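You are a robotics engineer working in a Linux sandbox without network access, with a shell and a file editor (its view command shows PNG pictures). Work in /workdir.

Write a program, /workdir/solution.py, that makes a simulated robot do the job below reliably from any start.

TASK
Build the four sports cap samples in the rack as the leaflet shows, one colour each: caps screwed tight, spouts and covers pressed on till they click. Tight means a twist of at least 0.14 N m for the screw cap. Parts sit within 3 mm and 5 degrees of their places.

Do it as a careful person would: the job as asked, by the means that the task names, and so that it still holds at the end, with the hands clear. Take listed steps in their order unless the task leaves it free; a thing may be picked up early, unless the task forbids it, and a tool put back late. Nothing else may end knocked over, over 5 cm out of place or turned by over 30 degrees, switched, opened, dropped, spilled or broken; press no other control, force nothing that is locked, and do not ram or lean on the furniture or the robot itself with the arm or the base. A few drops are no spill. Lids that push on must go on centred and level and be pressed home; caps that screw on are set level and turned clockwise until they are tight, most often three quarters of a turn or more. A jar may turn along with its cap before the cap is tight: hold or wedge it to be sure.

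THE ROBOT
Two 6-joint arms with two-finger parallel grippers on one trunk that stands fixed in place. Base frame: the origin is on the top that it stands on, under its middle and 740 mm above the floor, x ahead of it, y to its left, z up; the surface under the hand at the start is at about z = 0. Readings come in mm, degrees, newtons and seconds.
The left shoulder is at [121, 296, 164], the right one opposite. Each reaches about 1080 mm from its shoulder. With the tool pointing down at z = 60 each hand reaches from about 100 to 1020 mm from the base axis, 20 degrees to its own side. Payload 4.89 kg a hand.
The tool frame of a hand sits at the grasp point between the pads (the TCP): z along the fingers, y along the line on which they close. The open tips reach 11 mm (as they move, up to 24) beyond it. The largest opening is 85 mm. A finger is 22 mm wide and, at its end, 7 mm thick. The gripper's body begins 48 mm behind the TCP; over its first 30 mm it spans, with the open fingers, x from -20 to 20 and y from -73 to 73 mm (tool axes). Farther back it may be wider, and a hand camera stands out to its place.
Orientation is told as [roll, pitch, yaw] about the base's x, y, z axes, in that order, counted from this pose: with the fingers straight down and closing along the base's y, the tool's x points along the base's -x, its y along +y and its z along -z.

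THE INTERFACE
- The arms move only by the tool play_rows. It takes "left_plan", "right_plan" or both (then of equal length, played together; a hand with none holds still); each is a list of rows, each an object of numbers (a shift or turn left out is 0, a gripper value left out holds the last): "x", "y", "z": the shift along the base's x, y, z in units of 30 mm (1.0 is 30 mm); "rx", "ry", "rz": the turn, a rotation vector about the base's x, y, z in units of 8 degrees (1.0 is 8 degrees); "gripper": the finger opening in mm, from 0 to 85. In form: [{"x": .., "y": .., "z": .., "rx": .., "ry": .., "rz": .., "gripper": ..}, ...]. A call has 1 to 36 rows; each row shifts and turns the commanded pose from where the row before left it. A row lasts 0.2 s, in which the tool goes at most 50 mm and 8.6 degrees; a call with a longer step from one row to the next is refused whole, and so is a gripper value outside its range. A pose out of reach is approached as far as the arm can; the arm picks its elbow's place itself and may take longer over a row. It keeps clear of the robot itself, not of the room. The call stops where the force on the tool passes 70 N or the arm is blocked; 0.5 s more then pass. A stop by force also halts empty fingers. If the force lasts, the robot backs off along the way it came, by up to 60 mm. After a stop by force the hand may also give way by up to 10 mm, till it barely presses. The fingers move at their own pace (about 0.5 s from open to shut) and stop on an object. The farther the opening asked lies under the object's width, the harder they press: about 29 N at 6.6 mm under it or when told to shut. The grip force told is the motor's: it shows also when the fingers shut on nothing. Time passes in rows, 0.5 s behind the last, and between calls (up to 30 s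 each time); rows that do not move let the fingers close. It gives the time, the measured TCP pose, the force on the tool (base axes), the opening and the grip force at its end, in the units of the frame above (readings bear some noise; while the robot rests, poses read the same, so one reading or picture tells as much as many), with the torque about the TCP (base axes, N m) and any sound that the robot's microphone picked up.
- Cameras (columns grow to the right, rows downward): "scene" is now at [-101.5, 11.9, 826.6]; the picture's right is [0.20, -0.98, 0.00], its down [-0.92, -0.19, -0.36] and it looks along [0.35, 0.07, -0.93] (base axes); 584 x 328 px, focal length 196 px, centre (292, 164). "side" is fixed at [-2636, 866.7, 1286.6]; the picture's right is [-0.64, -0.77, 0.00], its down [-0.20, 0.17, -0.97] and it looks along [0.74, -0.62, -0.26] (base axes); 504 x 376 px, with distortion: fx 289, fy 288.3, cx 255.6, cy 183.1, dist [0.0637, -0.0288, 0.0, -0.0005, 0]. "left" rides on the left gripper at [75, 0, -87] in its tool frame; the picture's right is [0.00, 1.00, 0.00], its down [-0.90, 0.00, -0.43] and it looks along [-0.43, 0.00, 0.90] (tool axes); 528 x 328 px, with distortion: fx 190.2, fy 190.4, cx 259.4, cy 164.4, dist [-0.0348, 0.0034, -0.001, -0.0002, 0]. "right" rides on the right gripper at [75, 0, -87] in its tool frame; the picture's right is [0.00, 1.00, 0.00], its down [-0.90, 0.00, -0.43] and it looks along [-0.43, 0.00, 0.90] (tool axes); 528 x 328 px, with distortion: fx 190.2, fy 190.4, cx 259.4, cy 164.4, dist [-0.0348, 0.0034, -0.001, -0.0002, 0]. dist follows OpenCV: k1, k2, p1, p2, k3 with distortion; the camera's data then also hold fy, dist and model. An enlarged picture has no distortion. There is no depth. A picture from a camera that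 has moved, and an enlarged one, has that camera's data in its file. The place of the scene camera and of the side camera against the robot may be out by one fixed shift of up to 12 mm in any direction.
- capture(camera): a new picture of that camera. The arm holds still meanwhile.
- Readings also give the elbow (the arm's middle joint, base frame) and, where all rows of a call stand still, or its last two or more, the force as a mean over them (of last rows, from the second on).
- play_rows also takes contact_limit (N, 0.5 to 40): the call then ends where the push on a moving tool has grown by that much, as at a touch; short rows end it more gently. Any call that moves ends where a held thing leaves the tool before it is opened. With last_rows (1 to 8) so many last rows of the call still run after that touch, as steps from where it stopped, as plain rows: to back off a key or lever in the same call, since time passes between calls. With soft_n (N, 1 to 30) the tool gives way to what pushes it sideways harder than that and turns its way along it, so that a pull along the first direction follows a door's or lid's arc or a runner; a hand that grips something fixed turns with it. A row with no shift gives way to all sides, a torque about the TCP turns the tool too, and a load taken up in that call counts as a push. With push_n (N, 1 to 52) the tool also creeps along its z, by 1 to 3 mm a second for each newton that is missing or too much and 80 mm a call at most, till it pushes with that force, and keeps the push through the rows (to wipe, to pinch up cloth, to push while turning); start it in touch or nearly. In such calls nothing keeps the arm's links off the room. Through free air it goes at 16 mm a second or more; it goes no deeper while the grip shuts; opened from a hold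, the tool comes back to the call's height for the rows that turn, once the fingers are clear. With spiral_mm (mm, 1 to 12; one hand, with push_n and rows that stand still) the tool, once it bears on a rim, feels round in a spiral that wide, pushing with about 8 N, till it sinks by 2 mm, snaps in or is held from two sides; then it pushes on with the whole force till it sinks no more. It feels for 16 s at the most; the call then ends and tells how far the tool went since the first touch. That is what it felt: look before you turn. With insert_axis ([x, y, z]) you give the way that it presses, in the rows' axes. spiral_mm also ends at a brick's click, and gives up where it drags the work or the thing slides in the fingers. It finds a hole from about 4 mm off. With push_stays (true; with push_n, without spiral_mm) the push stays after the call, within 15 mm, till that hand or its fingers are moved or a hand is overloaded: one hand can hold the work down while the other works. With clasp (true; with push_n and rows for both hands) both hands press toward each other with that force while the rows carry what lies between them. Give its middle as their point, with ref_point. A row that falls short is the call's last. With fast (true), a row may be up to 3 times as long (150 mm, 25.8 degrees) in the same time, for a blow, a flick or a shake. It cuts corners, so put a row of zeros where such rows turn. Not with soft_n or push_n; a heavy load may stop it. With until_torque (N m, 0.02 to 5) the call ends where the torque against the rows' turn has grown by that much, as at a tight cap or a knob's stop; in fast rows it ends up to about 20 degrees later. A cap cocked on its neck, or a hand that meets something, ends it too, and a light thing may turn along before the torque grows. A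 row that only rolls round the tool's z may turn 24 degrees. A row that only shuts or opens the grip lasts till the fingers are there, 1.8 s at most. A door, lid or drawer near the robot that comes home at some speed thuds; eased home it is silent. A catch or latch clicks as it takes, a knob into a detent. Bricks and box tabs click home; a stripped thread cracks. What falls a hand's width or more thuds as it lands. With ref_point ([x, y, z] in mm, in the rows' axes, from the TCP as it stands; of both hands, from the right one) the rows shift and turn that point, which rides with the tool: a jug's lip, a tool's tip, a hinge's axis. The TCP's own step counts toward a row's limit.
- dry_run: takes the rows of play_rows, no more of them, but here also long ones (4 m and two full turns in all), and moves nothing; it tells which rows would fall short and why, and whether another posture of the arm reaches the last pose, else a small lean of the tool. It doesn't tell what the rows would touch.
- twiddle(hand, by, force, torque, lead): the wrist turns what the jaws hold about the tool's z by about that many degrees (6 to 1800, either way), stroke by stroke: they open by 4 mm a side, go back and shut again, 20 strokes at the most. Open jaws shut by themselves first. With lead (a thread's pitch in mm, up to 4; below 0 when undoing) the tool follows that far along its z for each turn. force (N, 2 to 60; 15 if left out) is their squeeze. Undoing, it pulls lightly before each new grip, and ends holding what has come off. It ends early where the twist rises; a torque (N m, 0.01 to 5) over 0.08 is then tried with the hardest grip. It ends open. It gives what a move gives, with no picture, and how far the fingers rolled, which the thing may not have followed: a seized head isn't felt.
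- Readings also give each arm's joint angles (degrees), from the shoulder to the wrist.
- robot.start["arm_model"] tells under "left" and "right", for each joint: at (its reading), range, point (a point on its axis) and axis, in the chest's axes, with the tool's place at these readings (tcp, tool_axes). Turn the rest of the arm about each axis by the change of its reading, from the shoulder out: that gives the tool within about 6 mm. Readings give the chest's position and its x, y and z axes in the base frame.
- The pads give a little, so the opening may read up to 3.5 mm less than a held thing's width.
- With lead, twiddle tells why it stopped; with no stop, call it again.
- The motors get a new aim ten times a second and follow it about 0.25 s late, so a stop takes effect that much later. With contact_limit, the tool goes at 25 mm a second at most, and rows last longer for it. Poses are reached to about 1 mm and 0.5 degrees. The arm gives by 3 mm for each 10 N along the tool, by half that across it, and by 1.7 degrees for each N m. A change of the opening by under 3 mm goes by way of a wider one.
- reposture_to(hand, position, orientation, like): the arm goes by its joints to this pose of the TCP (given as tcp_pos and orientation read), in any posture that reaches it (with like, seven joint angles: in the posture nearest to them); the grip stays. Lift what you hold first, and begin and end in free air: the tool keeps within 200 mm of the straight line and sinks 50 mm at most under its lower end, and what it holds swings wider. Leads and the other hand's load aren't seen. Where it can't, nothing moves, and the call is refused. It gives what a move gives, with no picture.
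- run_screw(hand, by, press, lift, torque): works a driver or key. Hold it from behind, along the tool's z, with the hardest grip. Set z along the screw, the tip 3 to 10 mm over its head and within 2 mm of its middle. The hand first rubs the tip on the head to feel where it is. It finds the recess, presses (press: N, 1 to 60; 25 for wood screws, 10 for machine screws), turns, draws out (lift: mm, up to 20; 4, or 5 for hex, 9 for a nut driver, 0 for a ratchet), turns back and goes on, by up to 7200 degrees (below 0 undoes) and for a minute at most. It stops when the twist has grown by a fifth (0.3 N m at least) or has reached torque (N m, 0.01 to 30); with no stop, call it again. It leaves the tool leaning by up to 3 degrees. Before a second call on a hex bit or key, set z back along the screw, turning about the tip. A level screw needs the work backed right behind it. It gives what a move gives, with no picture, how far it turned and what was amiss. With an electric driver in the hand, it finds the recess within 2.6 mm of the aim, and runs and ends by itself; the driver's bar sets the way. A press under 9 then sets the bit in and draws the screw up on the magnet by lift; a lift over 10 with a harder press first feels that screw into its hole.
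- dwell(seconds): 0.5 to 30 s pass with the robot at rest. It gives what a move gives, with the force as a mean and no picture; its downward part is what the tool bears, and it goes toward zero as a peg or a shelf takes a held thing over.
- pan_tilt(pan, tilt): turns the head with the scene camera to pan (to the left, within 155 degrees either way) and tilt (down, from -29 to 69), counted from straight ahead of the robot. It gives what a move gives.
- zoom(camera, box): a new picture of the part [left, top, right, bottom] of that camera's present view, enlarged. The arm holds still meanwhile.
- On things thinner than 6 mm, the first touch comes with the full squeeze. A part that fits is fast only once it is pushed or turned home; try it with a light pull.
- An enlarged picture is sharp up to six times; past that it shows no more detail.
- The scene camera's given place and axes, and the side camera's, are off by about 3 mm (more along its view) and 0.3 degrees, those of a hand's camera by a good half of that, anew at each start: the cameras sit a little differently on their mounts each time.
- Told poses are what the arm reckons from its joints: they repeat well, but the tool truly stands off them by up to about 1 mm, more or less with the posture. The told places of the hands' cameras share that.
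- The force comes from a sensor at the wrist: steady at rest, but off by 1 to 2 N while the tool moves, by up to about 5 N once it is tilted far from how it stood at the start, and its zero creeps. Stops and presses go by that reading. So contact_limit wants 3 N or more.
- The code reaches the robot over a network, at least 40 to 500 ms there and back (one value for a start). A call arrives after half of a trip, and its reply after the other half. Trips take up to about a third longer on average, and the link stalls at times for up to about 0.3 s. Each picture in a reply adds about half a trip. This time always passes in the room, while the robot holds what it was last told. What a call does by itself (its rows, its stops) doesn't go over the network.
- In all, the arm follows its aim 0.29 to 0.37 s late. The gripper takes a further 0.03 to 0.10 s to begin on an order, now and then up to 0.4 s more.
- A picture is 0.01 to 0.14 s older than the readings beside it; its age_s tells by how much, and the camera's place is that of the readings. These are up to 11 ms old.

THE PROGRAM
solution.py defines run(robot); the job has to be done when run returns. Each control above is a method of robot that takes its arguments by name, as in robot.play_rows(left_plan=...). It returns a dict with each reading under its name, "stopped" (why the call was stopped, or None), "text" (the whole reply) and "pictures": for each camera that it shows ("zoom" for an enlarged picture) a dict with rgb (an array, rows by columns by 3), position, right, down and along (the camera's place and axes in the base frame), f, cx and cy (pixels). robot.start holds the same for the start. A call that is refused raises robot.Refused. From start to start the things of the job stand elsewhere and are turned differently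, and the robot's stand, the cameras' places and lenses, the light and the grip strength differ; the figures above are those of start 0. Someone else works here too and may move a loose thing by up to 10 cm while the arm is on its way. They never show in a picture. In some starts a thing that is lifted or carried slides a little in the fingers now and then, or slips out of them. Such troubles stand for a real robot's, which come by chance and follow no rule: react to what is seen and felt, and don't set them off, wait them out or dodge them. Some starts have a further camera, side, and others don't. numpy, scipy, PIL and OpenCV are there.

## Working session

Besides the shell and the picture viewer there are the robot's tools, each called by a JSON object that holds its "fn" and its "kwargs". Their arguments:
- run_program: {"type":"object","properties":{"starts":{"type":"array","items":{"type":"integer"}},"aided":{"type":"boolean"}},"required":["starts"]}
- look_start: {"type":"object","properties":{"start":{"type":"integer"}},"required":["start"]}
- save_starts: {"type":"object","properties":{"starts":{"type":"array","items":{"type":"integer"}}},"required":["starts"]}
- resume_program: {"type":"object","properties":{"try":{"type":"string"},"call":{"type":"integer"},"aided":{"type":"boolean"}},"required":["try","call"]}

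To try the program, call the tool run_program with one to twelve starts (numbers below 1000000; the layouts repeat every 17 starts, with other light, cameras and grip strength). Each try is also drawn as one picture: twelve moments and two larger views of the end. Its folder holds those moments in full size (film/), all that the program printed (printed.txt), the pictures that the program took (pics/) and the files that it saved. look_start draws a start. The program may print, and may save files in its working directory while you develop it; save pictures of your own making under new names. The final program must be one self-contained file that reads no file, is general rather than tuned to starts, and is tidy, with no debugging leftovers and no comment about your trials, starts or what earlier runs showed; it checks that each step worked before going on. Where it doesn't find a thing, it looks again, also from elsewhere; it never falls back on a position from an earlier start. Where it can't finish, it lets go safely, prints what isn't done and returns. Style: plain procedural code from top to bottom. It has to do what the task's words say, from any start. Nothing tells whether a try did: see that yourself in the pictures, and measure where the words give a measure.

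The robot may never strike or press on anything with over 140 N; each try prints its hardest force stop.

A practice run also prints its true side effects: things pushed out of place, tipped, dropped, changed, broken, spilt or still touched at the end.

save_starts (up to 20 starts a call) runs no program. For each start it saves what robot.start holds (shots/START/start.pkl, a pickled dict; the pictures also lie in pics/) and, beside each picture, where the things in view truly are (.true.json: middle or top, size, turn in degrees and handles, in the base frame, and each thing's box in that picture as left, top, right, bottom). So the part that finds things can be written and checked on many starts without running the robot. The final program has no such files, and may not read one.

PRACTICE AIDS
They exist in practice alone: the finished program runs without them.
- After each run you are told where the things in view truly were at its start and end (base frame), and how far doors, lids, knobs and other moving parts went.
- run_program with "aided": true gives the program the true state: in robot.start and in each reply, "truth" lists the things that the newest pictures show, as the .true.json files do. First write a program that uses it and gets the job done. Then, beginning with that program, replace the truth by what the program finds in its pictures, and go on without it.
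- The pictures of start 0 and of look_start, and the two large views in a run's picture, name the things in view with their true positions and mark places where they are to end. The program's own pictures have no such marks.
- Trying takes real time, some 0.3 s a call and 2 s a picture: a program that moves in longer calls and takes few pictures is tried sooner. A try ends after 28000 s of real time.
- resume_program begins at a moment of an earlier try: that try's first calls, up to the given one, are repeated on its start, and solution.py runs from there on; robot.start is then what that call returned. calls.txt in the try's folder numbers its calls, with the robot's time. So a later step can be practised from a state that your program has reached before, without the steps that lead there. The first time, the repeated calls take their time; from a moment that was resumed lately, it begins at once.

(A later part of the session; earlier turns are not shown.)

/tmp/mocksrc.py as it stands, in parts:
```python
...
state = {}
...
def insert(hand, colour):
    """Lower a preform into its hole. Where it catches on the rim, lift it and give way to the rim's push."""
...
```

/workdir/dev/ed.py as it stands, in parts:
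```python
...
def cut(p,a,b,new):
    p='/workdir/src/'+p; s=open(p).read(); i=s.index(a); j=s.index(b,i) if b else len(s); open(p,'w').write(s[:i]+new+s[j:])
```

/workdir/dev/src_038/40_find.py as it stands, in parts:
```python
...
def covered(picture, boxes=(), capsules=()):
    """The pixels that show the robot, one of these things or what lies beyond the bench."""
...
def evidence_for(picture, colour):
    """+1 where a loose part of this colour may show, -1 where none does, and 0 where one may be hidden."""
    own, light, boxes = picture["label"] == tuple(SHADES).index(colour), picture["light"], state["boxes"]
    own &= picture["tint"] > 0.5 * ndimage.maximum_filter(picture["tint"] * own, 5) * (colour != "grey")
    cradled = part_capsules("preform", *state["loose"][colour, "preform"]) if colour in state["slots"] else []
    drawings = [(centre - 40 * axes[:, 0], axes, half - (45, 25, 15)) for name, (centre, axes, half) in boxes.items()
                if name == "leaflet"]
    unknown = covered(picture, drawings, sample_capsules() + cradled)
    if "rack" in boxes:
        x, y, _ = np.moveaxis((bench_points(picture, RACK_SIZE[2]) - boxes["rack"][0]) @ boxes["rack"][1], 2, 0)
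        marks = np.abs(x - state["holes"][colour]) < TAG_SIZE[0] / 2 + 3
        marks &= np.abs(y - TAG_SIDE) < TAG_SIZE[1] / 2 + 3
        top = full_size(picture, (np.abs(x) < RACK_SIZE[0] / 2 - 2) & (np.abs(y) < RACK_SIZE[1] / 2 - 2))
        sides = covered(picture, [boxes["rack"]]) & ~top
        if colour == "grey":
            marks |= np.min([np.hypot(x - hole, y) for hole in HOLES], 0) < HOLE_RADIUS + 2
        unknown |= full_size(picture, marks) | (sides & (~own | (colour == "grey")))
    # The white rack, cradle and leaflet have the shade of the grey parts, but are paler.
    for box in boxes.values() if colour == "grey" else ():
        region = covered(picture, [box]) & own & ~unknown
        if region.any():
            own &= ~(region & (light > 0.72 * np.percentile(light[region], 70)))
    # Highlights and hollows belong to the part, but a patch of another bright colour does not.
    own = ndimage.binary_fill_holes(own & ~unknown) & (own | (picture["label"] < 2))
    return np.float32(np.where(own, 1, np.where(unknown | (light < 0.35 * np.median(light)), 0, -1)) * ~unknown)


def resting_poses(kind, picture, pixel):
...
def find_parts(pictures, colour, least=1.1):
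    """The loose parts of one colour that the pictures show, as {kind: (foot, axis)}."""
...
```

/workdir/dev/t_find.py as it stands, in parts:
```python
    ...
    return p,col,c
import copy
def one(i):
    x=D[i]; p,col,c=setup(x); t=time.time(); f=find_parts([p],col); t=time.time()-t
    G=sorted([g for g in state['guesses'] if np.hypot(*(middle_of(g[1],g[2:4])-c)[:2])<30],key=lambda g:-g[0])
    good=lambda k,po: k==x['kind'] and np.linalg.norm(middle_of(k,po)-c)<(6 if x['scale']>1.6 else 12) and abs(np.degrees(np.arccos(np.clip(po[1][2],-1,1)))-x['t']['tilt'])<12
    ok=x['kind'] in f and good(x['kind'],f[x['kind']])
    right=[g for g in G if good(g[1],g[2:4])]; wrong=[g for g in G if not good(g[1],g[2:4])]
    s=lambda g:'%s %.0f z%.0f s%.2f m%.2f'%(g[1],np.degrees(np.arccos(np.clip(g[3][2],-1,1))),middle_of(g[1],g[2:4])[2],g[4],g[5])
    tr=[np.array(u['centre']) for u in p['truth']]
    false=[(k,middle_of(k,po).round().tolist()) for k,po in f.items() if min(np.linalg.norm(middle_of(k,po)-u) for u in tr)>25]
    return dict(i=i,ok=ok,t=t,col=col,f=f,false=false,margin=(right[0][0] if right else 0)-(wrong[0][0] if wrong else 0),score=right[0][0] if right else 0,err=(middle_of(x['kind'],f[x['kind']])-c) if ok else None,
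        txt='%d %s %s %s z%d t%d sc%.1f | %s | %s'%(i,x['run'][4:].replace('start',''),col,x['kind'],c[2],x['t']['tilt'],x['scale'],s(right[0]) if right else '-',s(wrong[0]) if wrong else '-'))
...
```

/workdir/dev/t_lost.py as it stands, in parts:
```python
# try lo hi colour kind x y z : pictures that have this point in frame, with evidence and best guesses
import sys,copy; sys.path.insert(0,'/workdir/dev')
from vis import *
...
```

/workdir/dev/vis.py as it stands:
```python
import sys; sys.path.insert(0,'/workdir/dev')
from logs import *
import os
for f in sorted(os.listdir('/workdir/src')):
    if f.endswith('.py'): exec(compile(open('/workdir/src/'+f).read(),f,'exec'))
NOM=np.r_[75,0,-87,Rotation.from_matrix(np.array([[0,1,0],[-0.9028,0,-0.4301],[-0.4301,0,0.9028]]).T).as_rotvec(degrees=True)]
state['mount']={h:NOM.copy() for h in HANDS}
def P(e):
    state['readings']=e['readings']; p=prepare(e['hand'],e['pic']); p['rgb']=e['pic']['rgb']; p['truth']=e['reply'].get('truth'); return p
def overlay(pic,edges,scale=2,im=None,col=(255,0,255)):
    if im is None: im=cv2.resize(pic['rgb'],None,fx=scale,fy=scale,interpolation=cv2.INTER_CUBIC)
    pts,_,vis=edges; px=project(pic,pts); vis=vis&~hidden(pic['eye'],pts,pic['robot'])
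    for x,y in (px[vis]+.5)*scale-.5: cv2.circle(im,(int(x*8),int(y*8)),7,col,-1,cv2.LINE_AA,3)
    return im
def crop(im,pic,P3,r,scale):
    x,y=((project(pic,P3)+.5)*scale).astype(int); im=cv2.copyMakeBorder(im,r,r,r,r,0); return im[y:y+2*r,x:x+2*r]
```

View /workdir/pics/m.png

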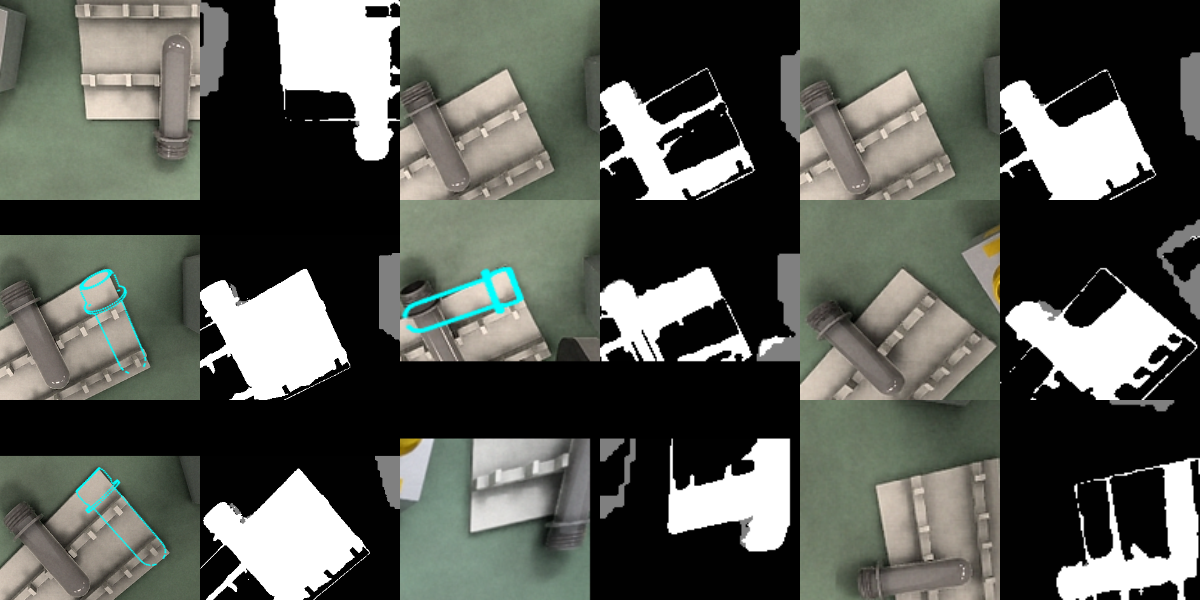

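```bash
cd /workdir && export OMP_NUM_THREADS=1 OPENBLAS_NUM_THREADS=1 && python3 - <<'E'
s=open('dev/t_find.py').read()
s=s.replace("t=time.time(); f=find_parts([p],col)","t=time.time(); f=find_parts2([p],col)").replace("s%.2f m%.2f'%(","s%.2f'%(").replace("g[4],g[5])","g[0])")
s=s.replace("import copy\n","""import copy,vis
def find_parts2(pics,col):
    g=vis.guesses_in; state['guesses']=[]
    def rec(*a):
        r=list(g(*a)); state['guesses']+=r; return r
    vis.guesses_in=rec
    try: return vis.find_parts(pics,col)
    finally: vis.guesses_in=g
""")
open('dev/t_find.py','w').write(s)
E
echo BEFORE; timeout 280 python3 dev/t_find.py "x['scale']>0" > /tmp/before.txt 2>&1; head -16 /tmp/before.txt | cut -c1-150; cp /tmp/res.pkl /tmp/res_before.pkl
cat > /tmp/e6.py <<'E'
import sys; sys.path.insert(0,'/workdir/dev')
from ed import sub,cut
cut('40_find.py','    # The white rack, cradle and leaflet have','    return np.float32(np.where(own','''    # The white rack, cradle and leaflet have the shade of the grey parts, but are paler.
    pale = np.zeros_like(own)
    for box in boxes.values() if colour == "grey" else ():
        region = covered(picture, [box]) & ~unknown
        if (region & own).any():
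            pale |= region & (light > 0.72 * np.percentile(light[region & own], 70))
    # Highlights and hollows belong to the part, but a broad pale patch or one of another bright colour does not.
    foreign = ndimage.binary_opening(pale, iterations=3) | (~own & (picture["label"] > 1))
    own = ndimage.binary_fill_holes(own & ~unknown & ~pale) & ~foreign
''')
E
python3 /tmp/e6.py; python3 dev/t_lost.py 038_start413 119 260 grey preform 305 425 25 9 | cut -c1-150
```

```text
BEFORE
('cap', False, np.False_) 45/48 t 1.4 margin [-0.17 -0.04  0.26] score [1.11 1.28 1.55] err [4.9 4.1 9.1] false 3
('cap', False, np.True_) 48/48 t 0.4 margin [0.23 0.26 0.38] score [1.41 1.52 1.59] err [1.5 1.5 0.5] false 0
('cap', True, np.False_) 1/1 t 0.8 margin [0.6 0.6 0.6] score [1.78 1.78 1.78] err [2.1 2.4 0. ] false 1
('cap', True, np.True_) 72/73 t 0.5 margin [0.43 0.56 0.68] score [1.52 1.75 1.84] err [2.8 2.9 0. ] false 0
('cover', False, np.False_) 11/12 t 0.5 margin [0.05 0.09 0.29] score [1.42 1.44 1.63] err [1.9 1.2 0.4] false 0
('cover', False, np.True_) 15/15 t 0.3 margin [0.37 0.45 0.6 ] score [1.53 1.69 1.78] err [1.  0.4 0.4] false 0
('cover', True, np.True_) 43/43 t 0.3 margin [0.47 0.51 0.66] score [1.68 1.71 1.84] err [1.2 0.7 0. ] false 0
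('preform', False, np.False_) 91/108 t 2.2 margin [-0.02  0.04  0.25] score [1.12 1.44 1.58] err [4.1 4.9 9.4] false 25
('preform', False, np.True_) 58/62 t 1.5 margin [0.02 0.09 0.36] score [1.19 1.41 1.53] err [2.7 3.8 4.2] false 3
('spout', False, np.False_) 3/5 t 0.4 margin [0.05 0.07 0.14] score [1.48 1.51 1.64] err [0.9 0.7 0.3] false 0
('spout', False, np.True_) 10/10 t 0.3 margin [0.21 0.22 0.3 ] score [1.49 1.49 1.54] err [0.8 0.7 0.3] false 0
('spout', True, np.False_) 1/1 t 0.7 margin [0.49 0.49 0.49] score [1.89 1.89 1.89] err [1.4 1.8 0. ] false 0
('spout', True, np.True_) 60/60 t 0.3 margin [0.37 0.53 0.71] score [1.6  1.79 1.89] err [1.6 1.  0. ] false 0
149 0 red preform z54 t88 sc0.8 | preform 89 z48 s1.60 | preform 89 z42 s1.62
150 0 red preform z54 t88 sc0.8 | preform 87 z47 s1.60 | preform 84 z36 s1.62
151 0 red preform z54 t88 sc0.8 | preform 86 z47 s1.57 | preform 85 z43 s1.58
123 ['look', 'search'] sc 1.0 [] [([310.0, 437.0, 22.0], 101)] cradle [274. 455. 280.]
126 ['look', 'search'] sc 1.0 [(1.27, [312.0, 436.0, 33.0], 8, -13)] [([310.0, 437.0, 22.0], 101)] cradle [274. 455. 280.]
129 ['look', 'locate'] sc 2.1 [(1.02, [310.0, 435.0, 28.0], 10, -15), (1.01, [310.0, 437.0, 23.0], 5, 0)] [([310.0, 437.0, 22.0], 101)] cradle [274. 4
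132 ['look', 'search'] sc 1.0 [(1.32, [310.0, 437.0, 24.0], 9, -11), (1.32, [310.0, 437.0, 23.0], 9, -12)] [([310.0, 437.0, 22.0], 101)] cradle [274. 
135 ['look', 'locate'] sc 1.9 [(1.28, [311.0, 436.0, 23.0], 9, -11), (1.07, [311.0, 436.0, 23.0], 8, -4)] [([310.0, 437.0, 22.0], 101)] cradle [274. 4
141 ['look', 'search'] sc 0.9 [(1.24, [309.0, 440.0, 19.0], 10, -14), (0.83, [312.0, 427.0, 14.0], 21, 3)] [([310.0, 437.0, 22.0], 101)] cradle [274. 
144 ['look', 'locate'] sc 2.0 [(1.18, [311.0, 435.0, 29.0], 10, -14), (1.15, [309.0, 438.0, 14.0], 5, 3)] [([310.0, 437.0, 22.0], 101)] cradle [274. 4
179 ['survey', 'search'] sc 0.8 [] [([310.0, 437.0, 22.0], 101)] cradle [274. 455. 280.]
182 ['look', 'locate'] sc 1.8 [(0.91, [312.0, 420.0, 35.0], 30, -20), (0.86, [310.0, 427.0, 14.0], 21, 4)] [([310.0, 437.0, 22.0], 101)] cradle [274. 
221 ['look', 'search'] sc 1.1 [] [([310.0, 437.0, 22.0], 101)] cradle [274. 455. 280.]
224 ['look', 'locate'] sc 1.9 [(1.11, [310.0, 439.0, 31.0], 7, -13), (1.06, [310.0, 436.0, 14.0], 9, -7)] [([310.0, 437.0, 22.0], 101)] cradle [274. 4
227 ['look', 'search'] sc 0.9 [(1.29, [309.0, 436.0, 26.0], 10, -15), (0.98, [308.0, 428.0, 34.0], 26, -19)] [([310.0, 437.0, 22.0], 101)] cradle [274
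230 ['look', 'locate'] sc 1.9 [(1.27, [310.0, 436.0, 22.0], 9, -11), (1.2, [310.0, 436.0, 21.0], 9, -11)] [([310.0, 437.0, 22.0], 101)] cradle [274. 4
233 ['look', 'locate'] sc 1.9 [(1.24, [310.0, 436.0, 24.0], 9, -11), (1.08, [310.0, 437.0, 17.0], 9, -1)] [([310.0, 437.0, 22.0], 101)] cradle [274. 4
236 ['look', 'search'] sc 1.0 [(1.3, [310.0, 436.0, 22.0], 8, -11), (1.3, [310.0, 436.0, 23.0], 8, -11)] [([310.0, 437.0, 22.0], 101)] cradle [274. 45
239 ['look', 'locate'] sc 1.9 [(1.17, [309.0, 436.0, 14.0], 8, 4), (1.11, [312.0, 437.0, 36.0], 10, -17)] [([310.0, 437.0, 22.0], 101)] cradle [274. 4
242 ['look', 'locate'] sc 2.0 [(1.22, [311.0, 436.0, 24.0], 9, -13), (1.06, [309.0, 436.0, 18.0], 8, 1)] [([310.0, 437.0, 22.0], 101)] cradle [274. 45
245 ['look', 'search'] sc 1.0 [(1.26, [310.0, 437.0, 19.0], 9, -12), (1.22, [310.0, 437.0, 20.0], 8, -11)] [([310.0, 437.0, 22.0], 101)] cradle [274. 
248 ['look', 'search'] sc 1.0 [(0.86, [264.0, 401.0, 32.0], 98, 6)] [([310.0, 437.0, 22.0], 101)] cradle [274. 455. 280.]
251 ['look', 'search'] sc 1.0 [] [([310.0, 437.0, 22.0], 101)] cradle [274. 455. 280.]
254 ['look', 'search'] sc 0.9 [(1.02, [264.0, 402.0, 25.0], -96, -21), (1.01, [272.0, 400.0, 33.0], 84, 20)] [([310.0, 437.0, 22.0], 101)] cradle [274
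```

View /workdir/pics/m.png

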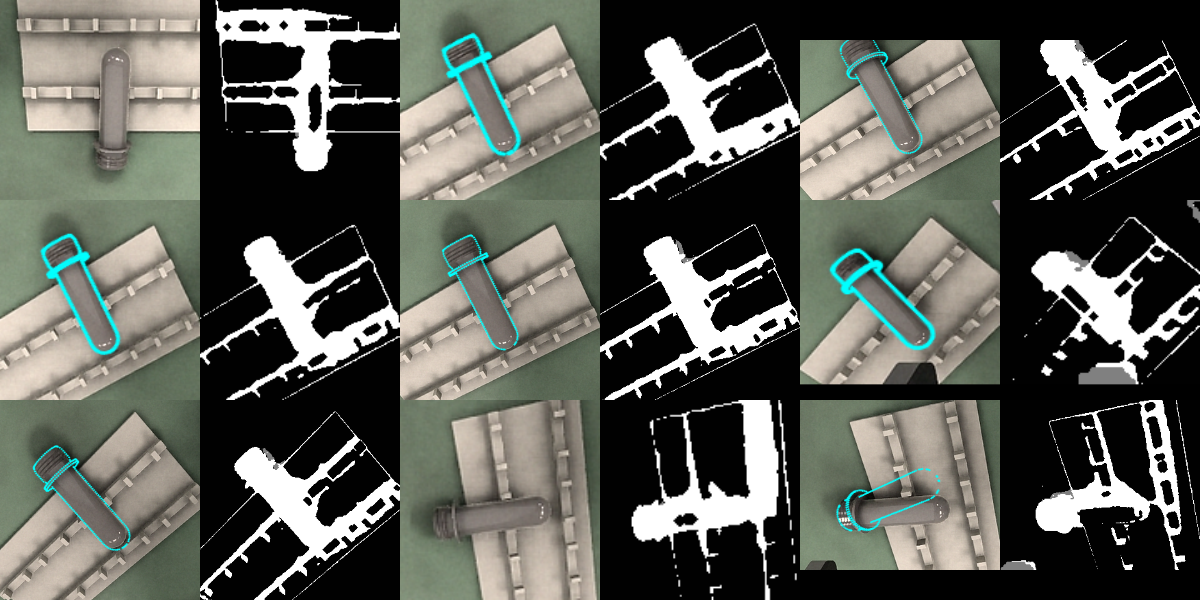

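```bash
cd /workdir; ls; ls src dev; cat build.sh; wc -l src/*.py; cat /tmp/before.txt
```

```text
build.sh
dev
mont.py
pics
runs
shots
solution.py
src
start0
dev:
base.py
chk.py
consts_tmp.py
drop.py
e1.py
e10.py
e11.py
e12.py
e13.py
e14.py
e15.py
e16.py
e17.py
e18.py
e2.py
e20.py
e21.py
e3.py
e4.py
e5.py
e6.py
e7.py
e8.py
e9.py
ed.py
feas.py
fit1.py
fit2.py
heat.py
kin.py
layout_0.json
layout_1.json
layout_10.json
layout_11.json
layout_12.json
layout_13.json
layout_16.json
layout_2.json
layout_3.json
layout_4.json
layout_5.json
layout_6.json
layout_7.json
layout_8.json
layout_9.json
layouts.py
logs.py
mkdata.py
mklay.py
mkresume.py
mock.py
mockrun.py
nbv.py
pic.py
reach.py
rec.py
src_027
src_028
src_032
src_033
src_035
src_038
t_cal.py
t_cal2.py
t_caps.py
t_case.py
t_dim.py
t_find.py
t_heat.py
t_held.py
t_lab.py
t_loc.py
t_lost.py
t_multi.py
t_pics.py
t_pre.py
t_pre2.py
t_rest.py
t_show.py
t_show2.py
t_slides.py
t_sum.py
t_survey.py
t_tmp.py
t_track.py
t_ver.py
tmp_help.py
told.py
vis.py

src:
00_head.py
10_arm.py
20_motion.py
30_picture.py
35_world.py
40_find.py
45_look.py
50_carry.py
60_build.py
#!/bin/bash
# ./build.sh dev [extra.py] | final
cd /workdir
python3 - "$@" <<'P'
import sys,glob,re
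parts=[open(f).read().rstrip()+'\n' for f in sorted(glob.glob('src/*.py'))]
s='\n\n'.join(parts)
if sys.argv[1]=='final':
    s=''.join(l for l in s.splitlines(True) if not l.rstrip().endswith('#DEV'))
else:
    s=''.join(l.replace('print(','dprint(') if l.rstrip().endswith('#DEV') else l for l in s.splitlines(True))
    s+=open('dev/rec.py').read()
    for f in sys.argv[2:]: s+='\n'+open(f).read()
open('solution.py','w').write(s); compile(s,'solution.py','exec'); print(len(s.splitlines()),'lines')
P
   78 src/00_head.py
  184 src/10_arm.py
  184 src/20_motion.py
  200 src/30_picture.py
  125 src/35_world.py
  289 src/40_find.py
  182 src/45_look.py
  279 src/50_carry.py
  388 src/60_build.py
 1909 total
('cap', False, np.False_) 45/48 t 1.4 margin [-0.17 -0.04  0.26] score [1.11 1.28 1.55] err [4.9 4.1 9.1] false 3
('cap', False, np.True_) 48/48 t 0.4 margin [0.23 0.26 0.38] score [1.41 1.52 1.59] err [1.5 1.5 0.5] false 0
('cap', True, np.False_) 1/1 t 0.8 margin [0.6 0.6 0.6] score [1.78 1.78 1.78] err [2.1 2.4 0. ] false 1
('cap', True, np.True_) 72/73 t 0.5 margin [0.43 0.56 0.68] score [1.52 1.75 1.84] err [2.8 2.9 0. ] false 0
('cover', False, np.False_) 11/12 t 0.5 margin [0.05 0.09 0.29] score [1.42 1.44 1.63] err [1.9 1.2 0.4] false 0
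('cover', False, np.True_) 15/15 t 0.3 margin [0.37 0.45 0.6 ] score [1.53 1.69 1.78] err [1.  0.4 0.4] false 0
('cover', True, np.True_) 43/43 t 0.3 margin [0.47 0.51 0.66] score [1.68 1.71 1.84] err [1.2 0.7 0. ] false 0
('preform', False, np.False_) 91/108 t 2.2 margin [-0.02  0.04  0.25] score [1.12 1.44 1.58] err [4.1 4.9 9.4] false 25
('preform', False, np.True_) 58/62 t 1.5 margin [0.02 0.09 0.36] score [1.19 1.41 1.53] err [2.7 3.8 4.2] false 3
('spout', False, np.False_) 3/5 t 0.4 margin [0.05 0.07 0.14] score [1.48 1.51 1.64] err [0.9 0.7 0.3] false 0
('spout', False, np.True_) 10/10 t 0.3 margin [0.21 0.22 0.3 ] score [1.49 1.49 1.54] err [0.8 0.7 0.3] false 0
('spout', True, np.False_) 1/1 t 0.7 margin [0.49 0.49 0.49] score [1.89 1.89 1.89] err [1.4 1.8 0. ] false 0
('spout', True, np.True_) 60/60 t 0.3 margin [0.37 0.53 0.71] score [1.6  1.79 1.89] err [1.6 1.  0. ] false 0
149 0 red preform z54 t88 sc0.8 | preform 89 z48 s1.60 | preform 89 z42 s1.62
150 0 red preform z54 t88 sc0.8 | preform 87 z47 s1.60 | preform 84 z36 s1.62
151 0 red preform z54 t88 sc0.8 | preform 86 z47 s1.57 | preform 85 z43 s1.58
170 0 grey preform z18 t86 sc0.9 | - | cap 0 z17 s1.02
171 0 grey preform z18 t86 sc0.9 | - | cap 125 z14 s0.96
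172 0 grey preform z18 t86 sc0.7 | - | cap 90 z16 s0.99
173 0 grey preform z18 t86 sc0.8 | - | cap 90 z16 s1.01
174 0 grey preform z18 t86 sc0.8 | - | cover 80 z22 s1.04
175 0 grey preform z18 t86 sc1.1 | preform 86 z14 s1.05 | cap 100 z16 s1.16
183 1 red preform z14 t87 sc2.0 | - | cap 125 z14 s1.08
195 1 red preform z14 t87 sc0.6 | - | -
199 1 red preform z14 t87 sc0.6 | - | -
232 11 red preform z31 t107 sc0.9 | preform 99 z26 s1.24 | preform 106 z19 s1.41
241 11 red preform z31 t108 sc0.9 | preform 100 z27 s1.18 | preform 106 z19 s1.34
252 11 yellow preform z15 t90 sc2.0 | preform 86 z14 s1.39 | preform 93 z22 s1.56
256 11 red preform z16 t83 sc1.8 | preform 86 z14 s1.20 | preform 85 z22 s1.44
269 11 grey preform z14 t87 sc1.0 | preform 86 z16 s1.47 | preform 103 z20 s1.48
280 11 blue preform z15 t90 sc0.8 | preform 92 z6 s1.56 | preform 92 z4 s1.58
282 11 yellow spout z9 t180 sc0.6 | spout 180 z9 s1.02 | spout 0 z9 s1.58
292 11 yellow spout z9 t180 sc0.9 | - | spout 0 z9 s0.92
303 12 blue preform z14 t87 sc1.0 | preform 94 z25 s1.43 | preform 93 z28 s1.51
340 12 red cap z14 t125 sc1.0 | cap 125 z14 s1.32 | cap 0 z17 s1.48
363 12 grey cap z17 t0 sc3.6 | - | -
425 13 blue cap z56 t125 sc1.0 | cap 123 z54 s1.03 | spout 0 z9 s0.99
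426 13 blue cap z56 t125 sc0.8 | cap 122 z47 s1.30 | cap 125 z14 s1.43
446 13 grey cover z12 t180 sc0.6 | cover 180 z12 s1.20 | cover 90 z14 s1.37
450 15 blue preform z15 t90 sc1.0 | preform 91 z13 s1.49 | preform 104 z19 s1.52
469 15 grey preform z14 t87 sc2.0 | preform 86 z14 s1.25 | preform 87 z20 s1.28
```

```bash
cd /workdir; export OMP_NUM_THREADS=1 OPENBLAS_NUM_THREADS=1; time python3 dev/t_find.py "x['scale']>0" 2>&1 | tail -30
```

```text
('spout', True, np.False_) 1/1 t 0.6 margin [0.49 0.49 0.49] score [1.89 1.89 1.89] err [1.4 1.8 0. ] false 0
('spout', True, np.True_) 60/60 t 0.3 margin [0.37 0.53 0.71] score [1.6  1.79 1.89] err [1.6 1.  0. ] false 0
149 0 red preform z54 t88 sc0.8 | preform 89 z48 s1.60 | preform 89 z42 s1.62
150 0 red preform z54 t88 sc0.8 | preform 87 z47 s1.60 | preform 84 z36 s1.62
151 0 red preform z54 t88 sc0.8 | preform 86 z47 s1.57 | preform 85 z43 s1.58
170 0 grey preform z18 t86 sc0.9 | - | cap 125 z14 s1.03
171 0 grey preform z18 t86 sc0.9 | - | cover 90 z14 s1.01
172 0 grey preform z18 t86 sc0.7 | - | cap 90 z16 s0.99
173 0 grey preform z18 t86 sc0.8 | - | cap 90 z16 s1.01
174 0 grey preform z18 t86 sc0.8 | - | cover 80 z22 s1.04
175 0 grey preform z18 t86 sc1.1 | - | cover 90 z14 s1.13
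183 1 red preform z14 t87 sc2.0 | - | cap 125 z14 s1.08
195 1 red preform z14 t87 sc0.6 | - | -
199 1 red preform z14 t87 sc0.6 | - | -
232 11 red preform z31 t107 sc0.9 | preform 99 z26 s1.24 | preform 106 z19 s1.41
241 11 red preform z31 t108 sc0.9 | preform 100 z27 s1.18 | preform 106 z19 s1.34
252 11 yellow preform z15 t90 sc2.0 | preform 86 z14 s1.39 | preform 93 z22 s1.56
256 11 red preform z16 t83 sc1.8 | preform 86 z14 s1.20 | preform 85 z22 s1.44
269 11 grey preform z14 t87 sc1.0 | preform 86 z16 s1.47 | preform 103 z20 s1.48
280 11 blue preform z15 t90 sc0.8 | preform 92 z6 s1.56 | preform 92 z4 s1.58
282 11 yellow spout z9 t180 sc0.6 | spout 180 z9 s1.02 | spout 0 z9 s1.58
292 11 yellow spout z9 t180 sc0.9 | - | spout 0 z9 s0.92
303 12 blue preform z14 t87 sc1.0 | preform 94 z25 s1.43 | preform 93 z28 s1.51
340 12 red cap z14 t125 sc1.0 | cap 125 z14 s1.32 | cap 0 z17 s1.48
363 12 grey cap z17 t0 sc3.6 | - | -
425 13 blue cap z56 t125 sc1.0 | cap 123 z54 s1.03 | spout 0 z9 s0.99
426 13 blue cap z56 t125 sc0.8 | cap 122 z47 s1.30 | cap 125 z14 s1.43
446 13 grey cover z12 t180 sc0.6 | cover 180 z12 s1.20 | cover 90 z14 s1.37
450 15 blue preform z15 t90 sc1.0 | preform 91 z13 s1.49 | preform 104 z19 s1.52
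469 15 grey preform z14 t87 sc2.0 | preform 86 z14 s1.25 | preform 87 z20 s1.28
real	3m58.609s
user	7m43.193s
sys	0m8.178s
```

```bash
cd /workdir; export OMP_NUM_THREADS=1 OPENBLAS_NUM_THREADS=1; python3 dev/t_find.py "x['scale']>0" > /tmp/after.txt 2>&1; head -14 /tmp/after.txt; ./build.sh final
```

```text
('cap', False, np.False_) 45/48 t 1.4 margin [-0.17 -0.04  0.26] score [1.11 1.28 1.55] err [4.9 4.1 9.1] false 3
('cap', False, np.True_) 48/48 t 0.4 margin [0.23 0.26 0.38] score [1.41 1.52 1.59] err [1.5 1.5 0.5] false 0
('cap', True, np.False_) 1/1 t 0.8 margin [0.6 0.6 0.6] score [1.78 1.78 1.78] err [2.1 2.4 0. ] false 1
('cap', True, np.True_) 72/73 t 0.4 margin [0.43 0.56 0.68] score [1.52 1.75 1.84] err [2.8 2.9 0. ] false 0
('cover', False, np.False_) 11/12 t 0.5 margin [0.05 0.09 0.29] score [1.42 1.44 1.63] err [1.9 1.2 0.4] false 0
('cover', False, np.True_) 15/15 t 0.3 margin [0.37 0.45 0.6 ] score [1.53 1.69 1.78] err [1.  0.4 0.4] false 0
('cover', True, np.True_) 43/43 t 0.3 margin [0.47 0.51 0.66] score [1.68 1.71 1.84] err [1.2 0.7 0. ] false 1
('preform', False, np.False_) 91/108 t 2.1 margin [-0.02  0.04  0.25] score [1.12 1.44 1.58] err [4.1 4.9 9.4] false 23
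('preform', False, np.True_) 58/62 t 1.4 margin [0.02 0.09 0.36] score [1.19 1.41 1.53] err [2.7 3.8 4.2] false 2
('spout', False, np.False_) 3/5 t 0.3 margin [0.05 0.07 0.14] score [1.48 1.51 1.64] err [0.9 0.7 0.3] false 0
('spout', False, np.True_) 10/10 t 0.3 margin [0.21 0.22 0.3 ] score [1.49 1.49 1.54] err [0.8 0.7 0.3] false 0
('spout', True, np.False_) 1/1 t 0.6 margin [0.49 0.49 0.49] score [1.89 1.89 1.89] err [1.4 1.8 0. ] false 0
('spout', True, np.True_) 60/60 t 0.3 margin [0.37 0.53 0.71] score [1.6  1.79 1.89] err [1.6 1.  0. ] false 0
149 0 red preform z54 t88 sc0.8 | preform 89 z48 s1.60 | preform 89 z42 s1.62
1909 lines
```

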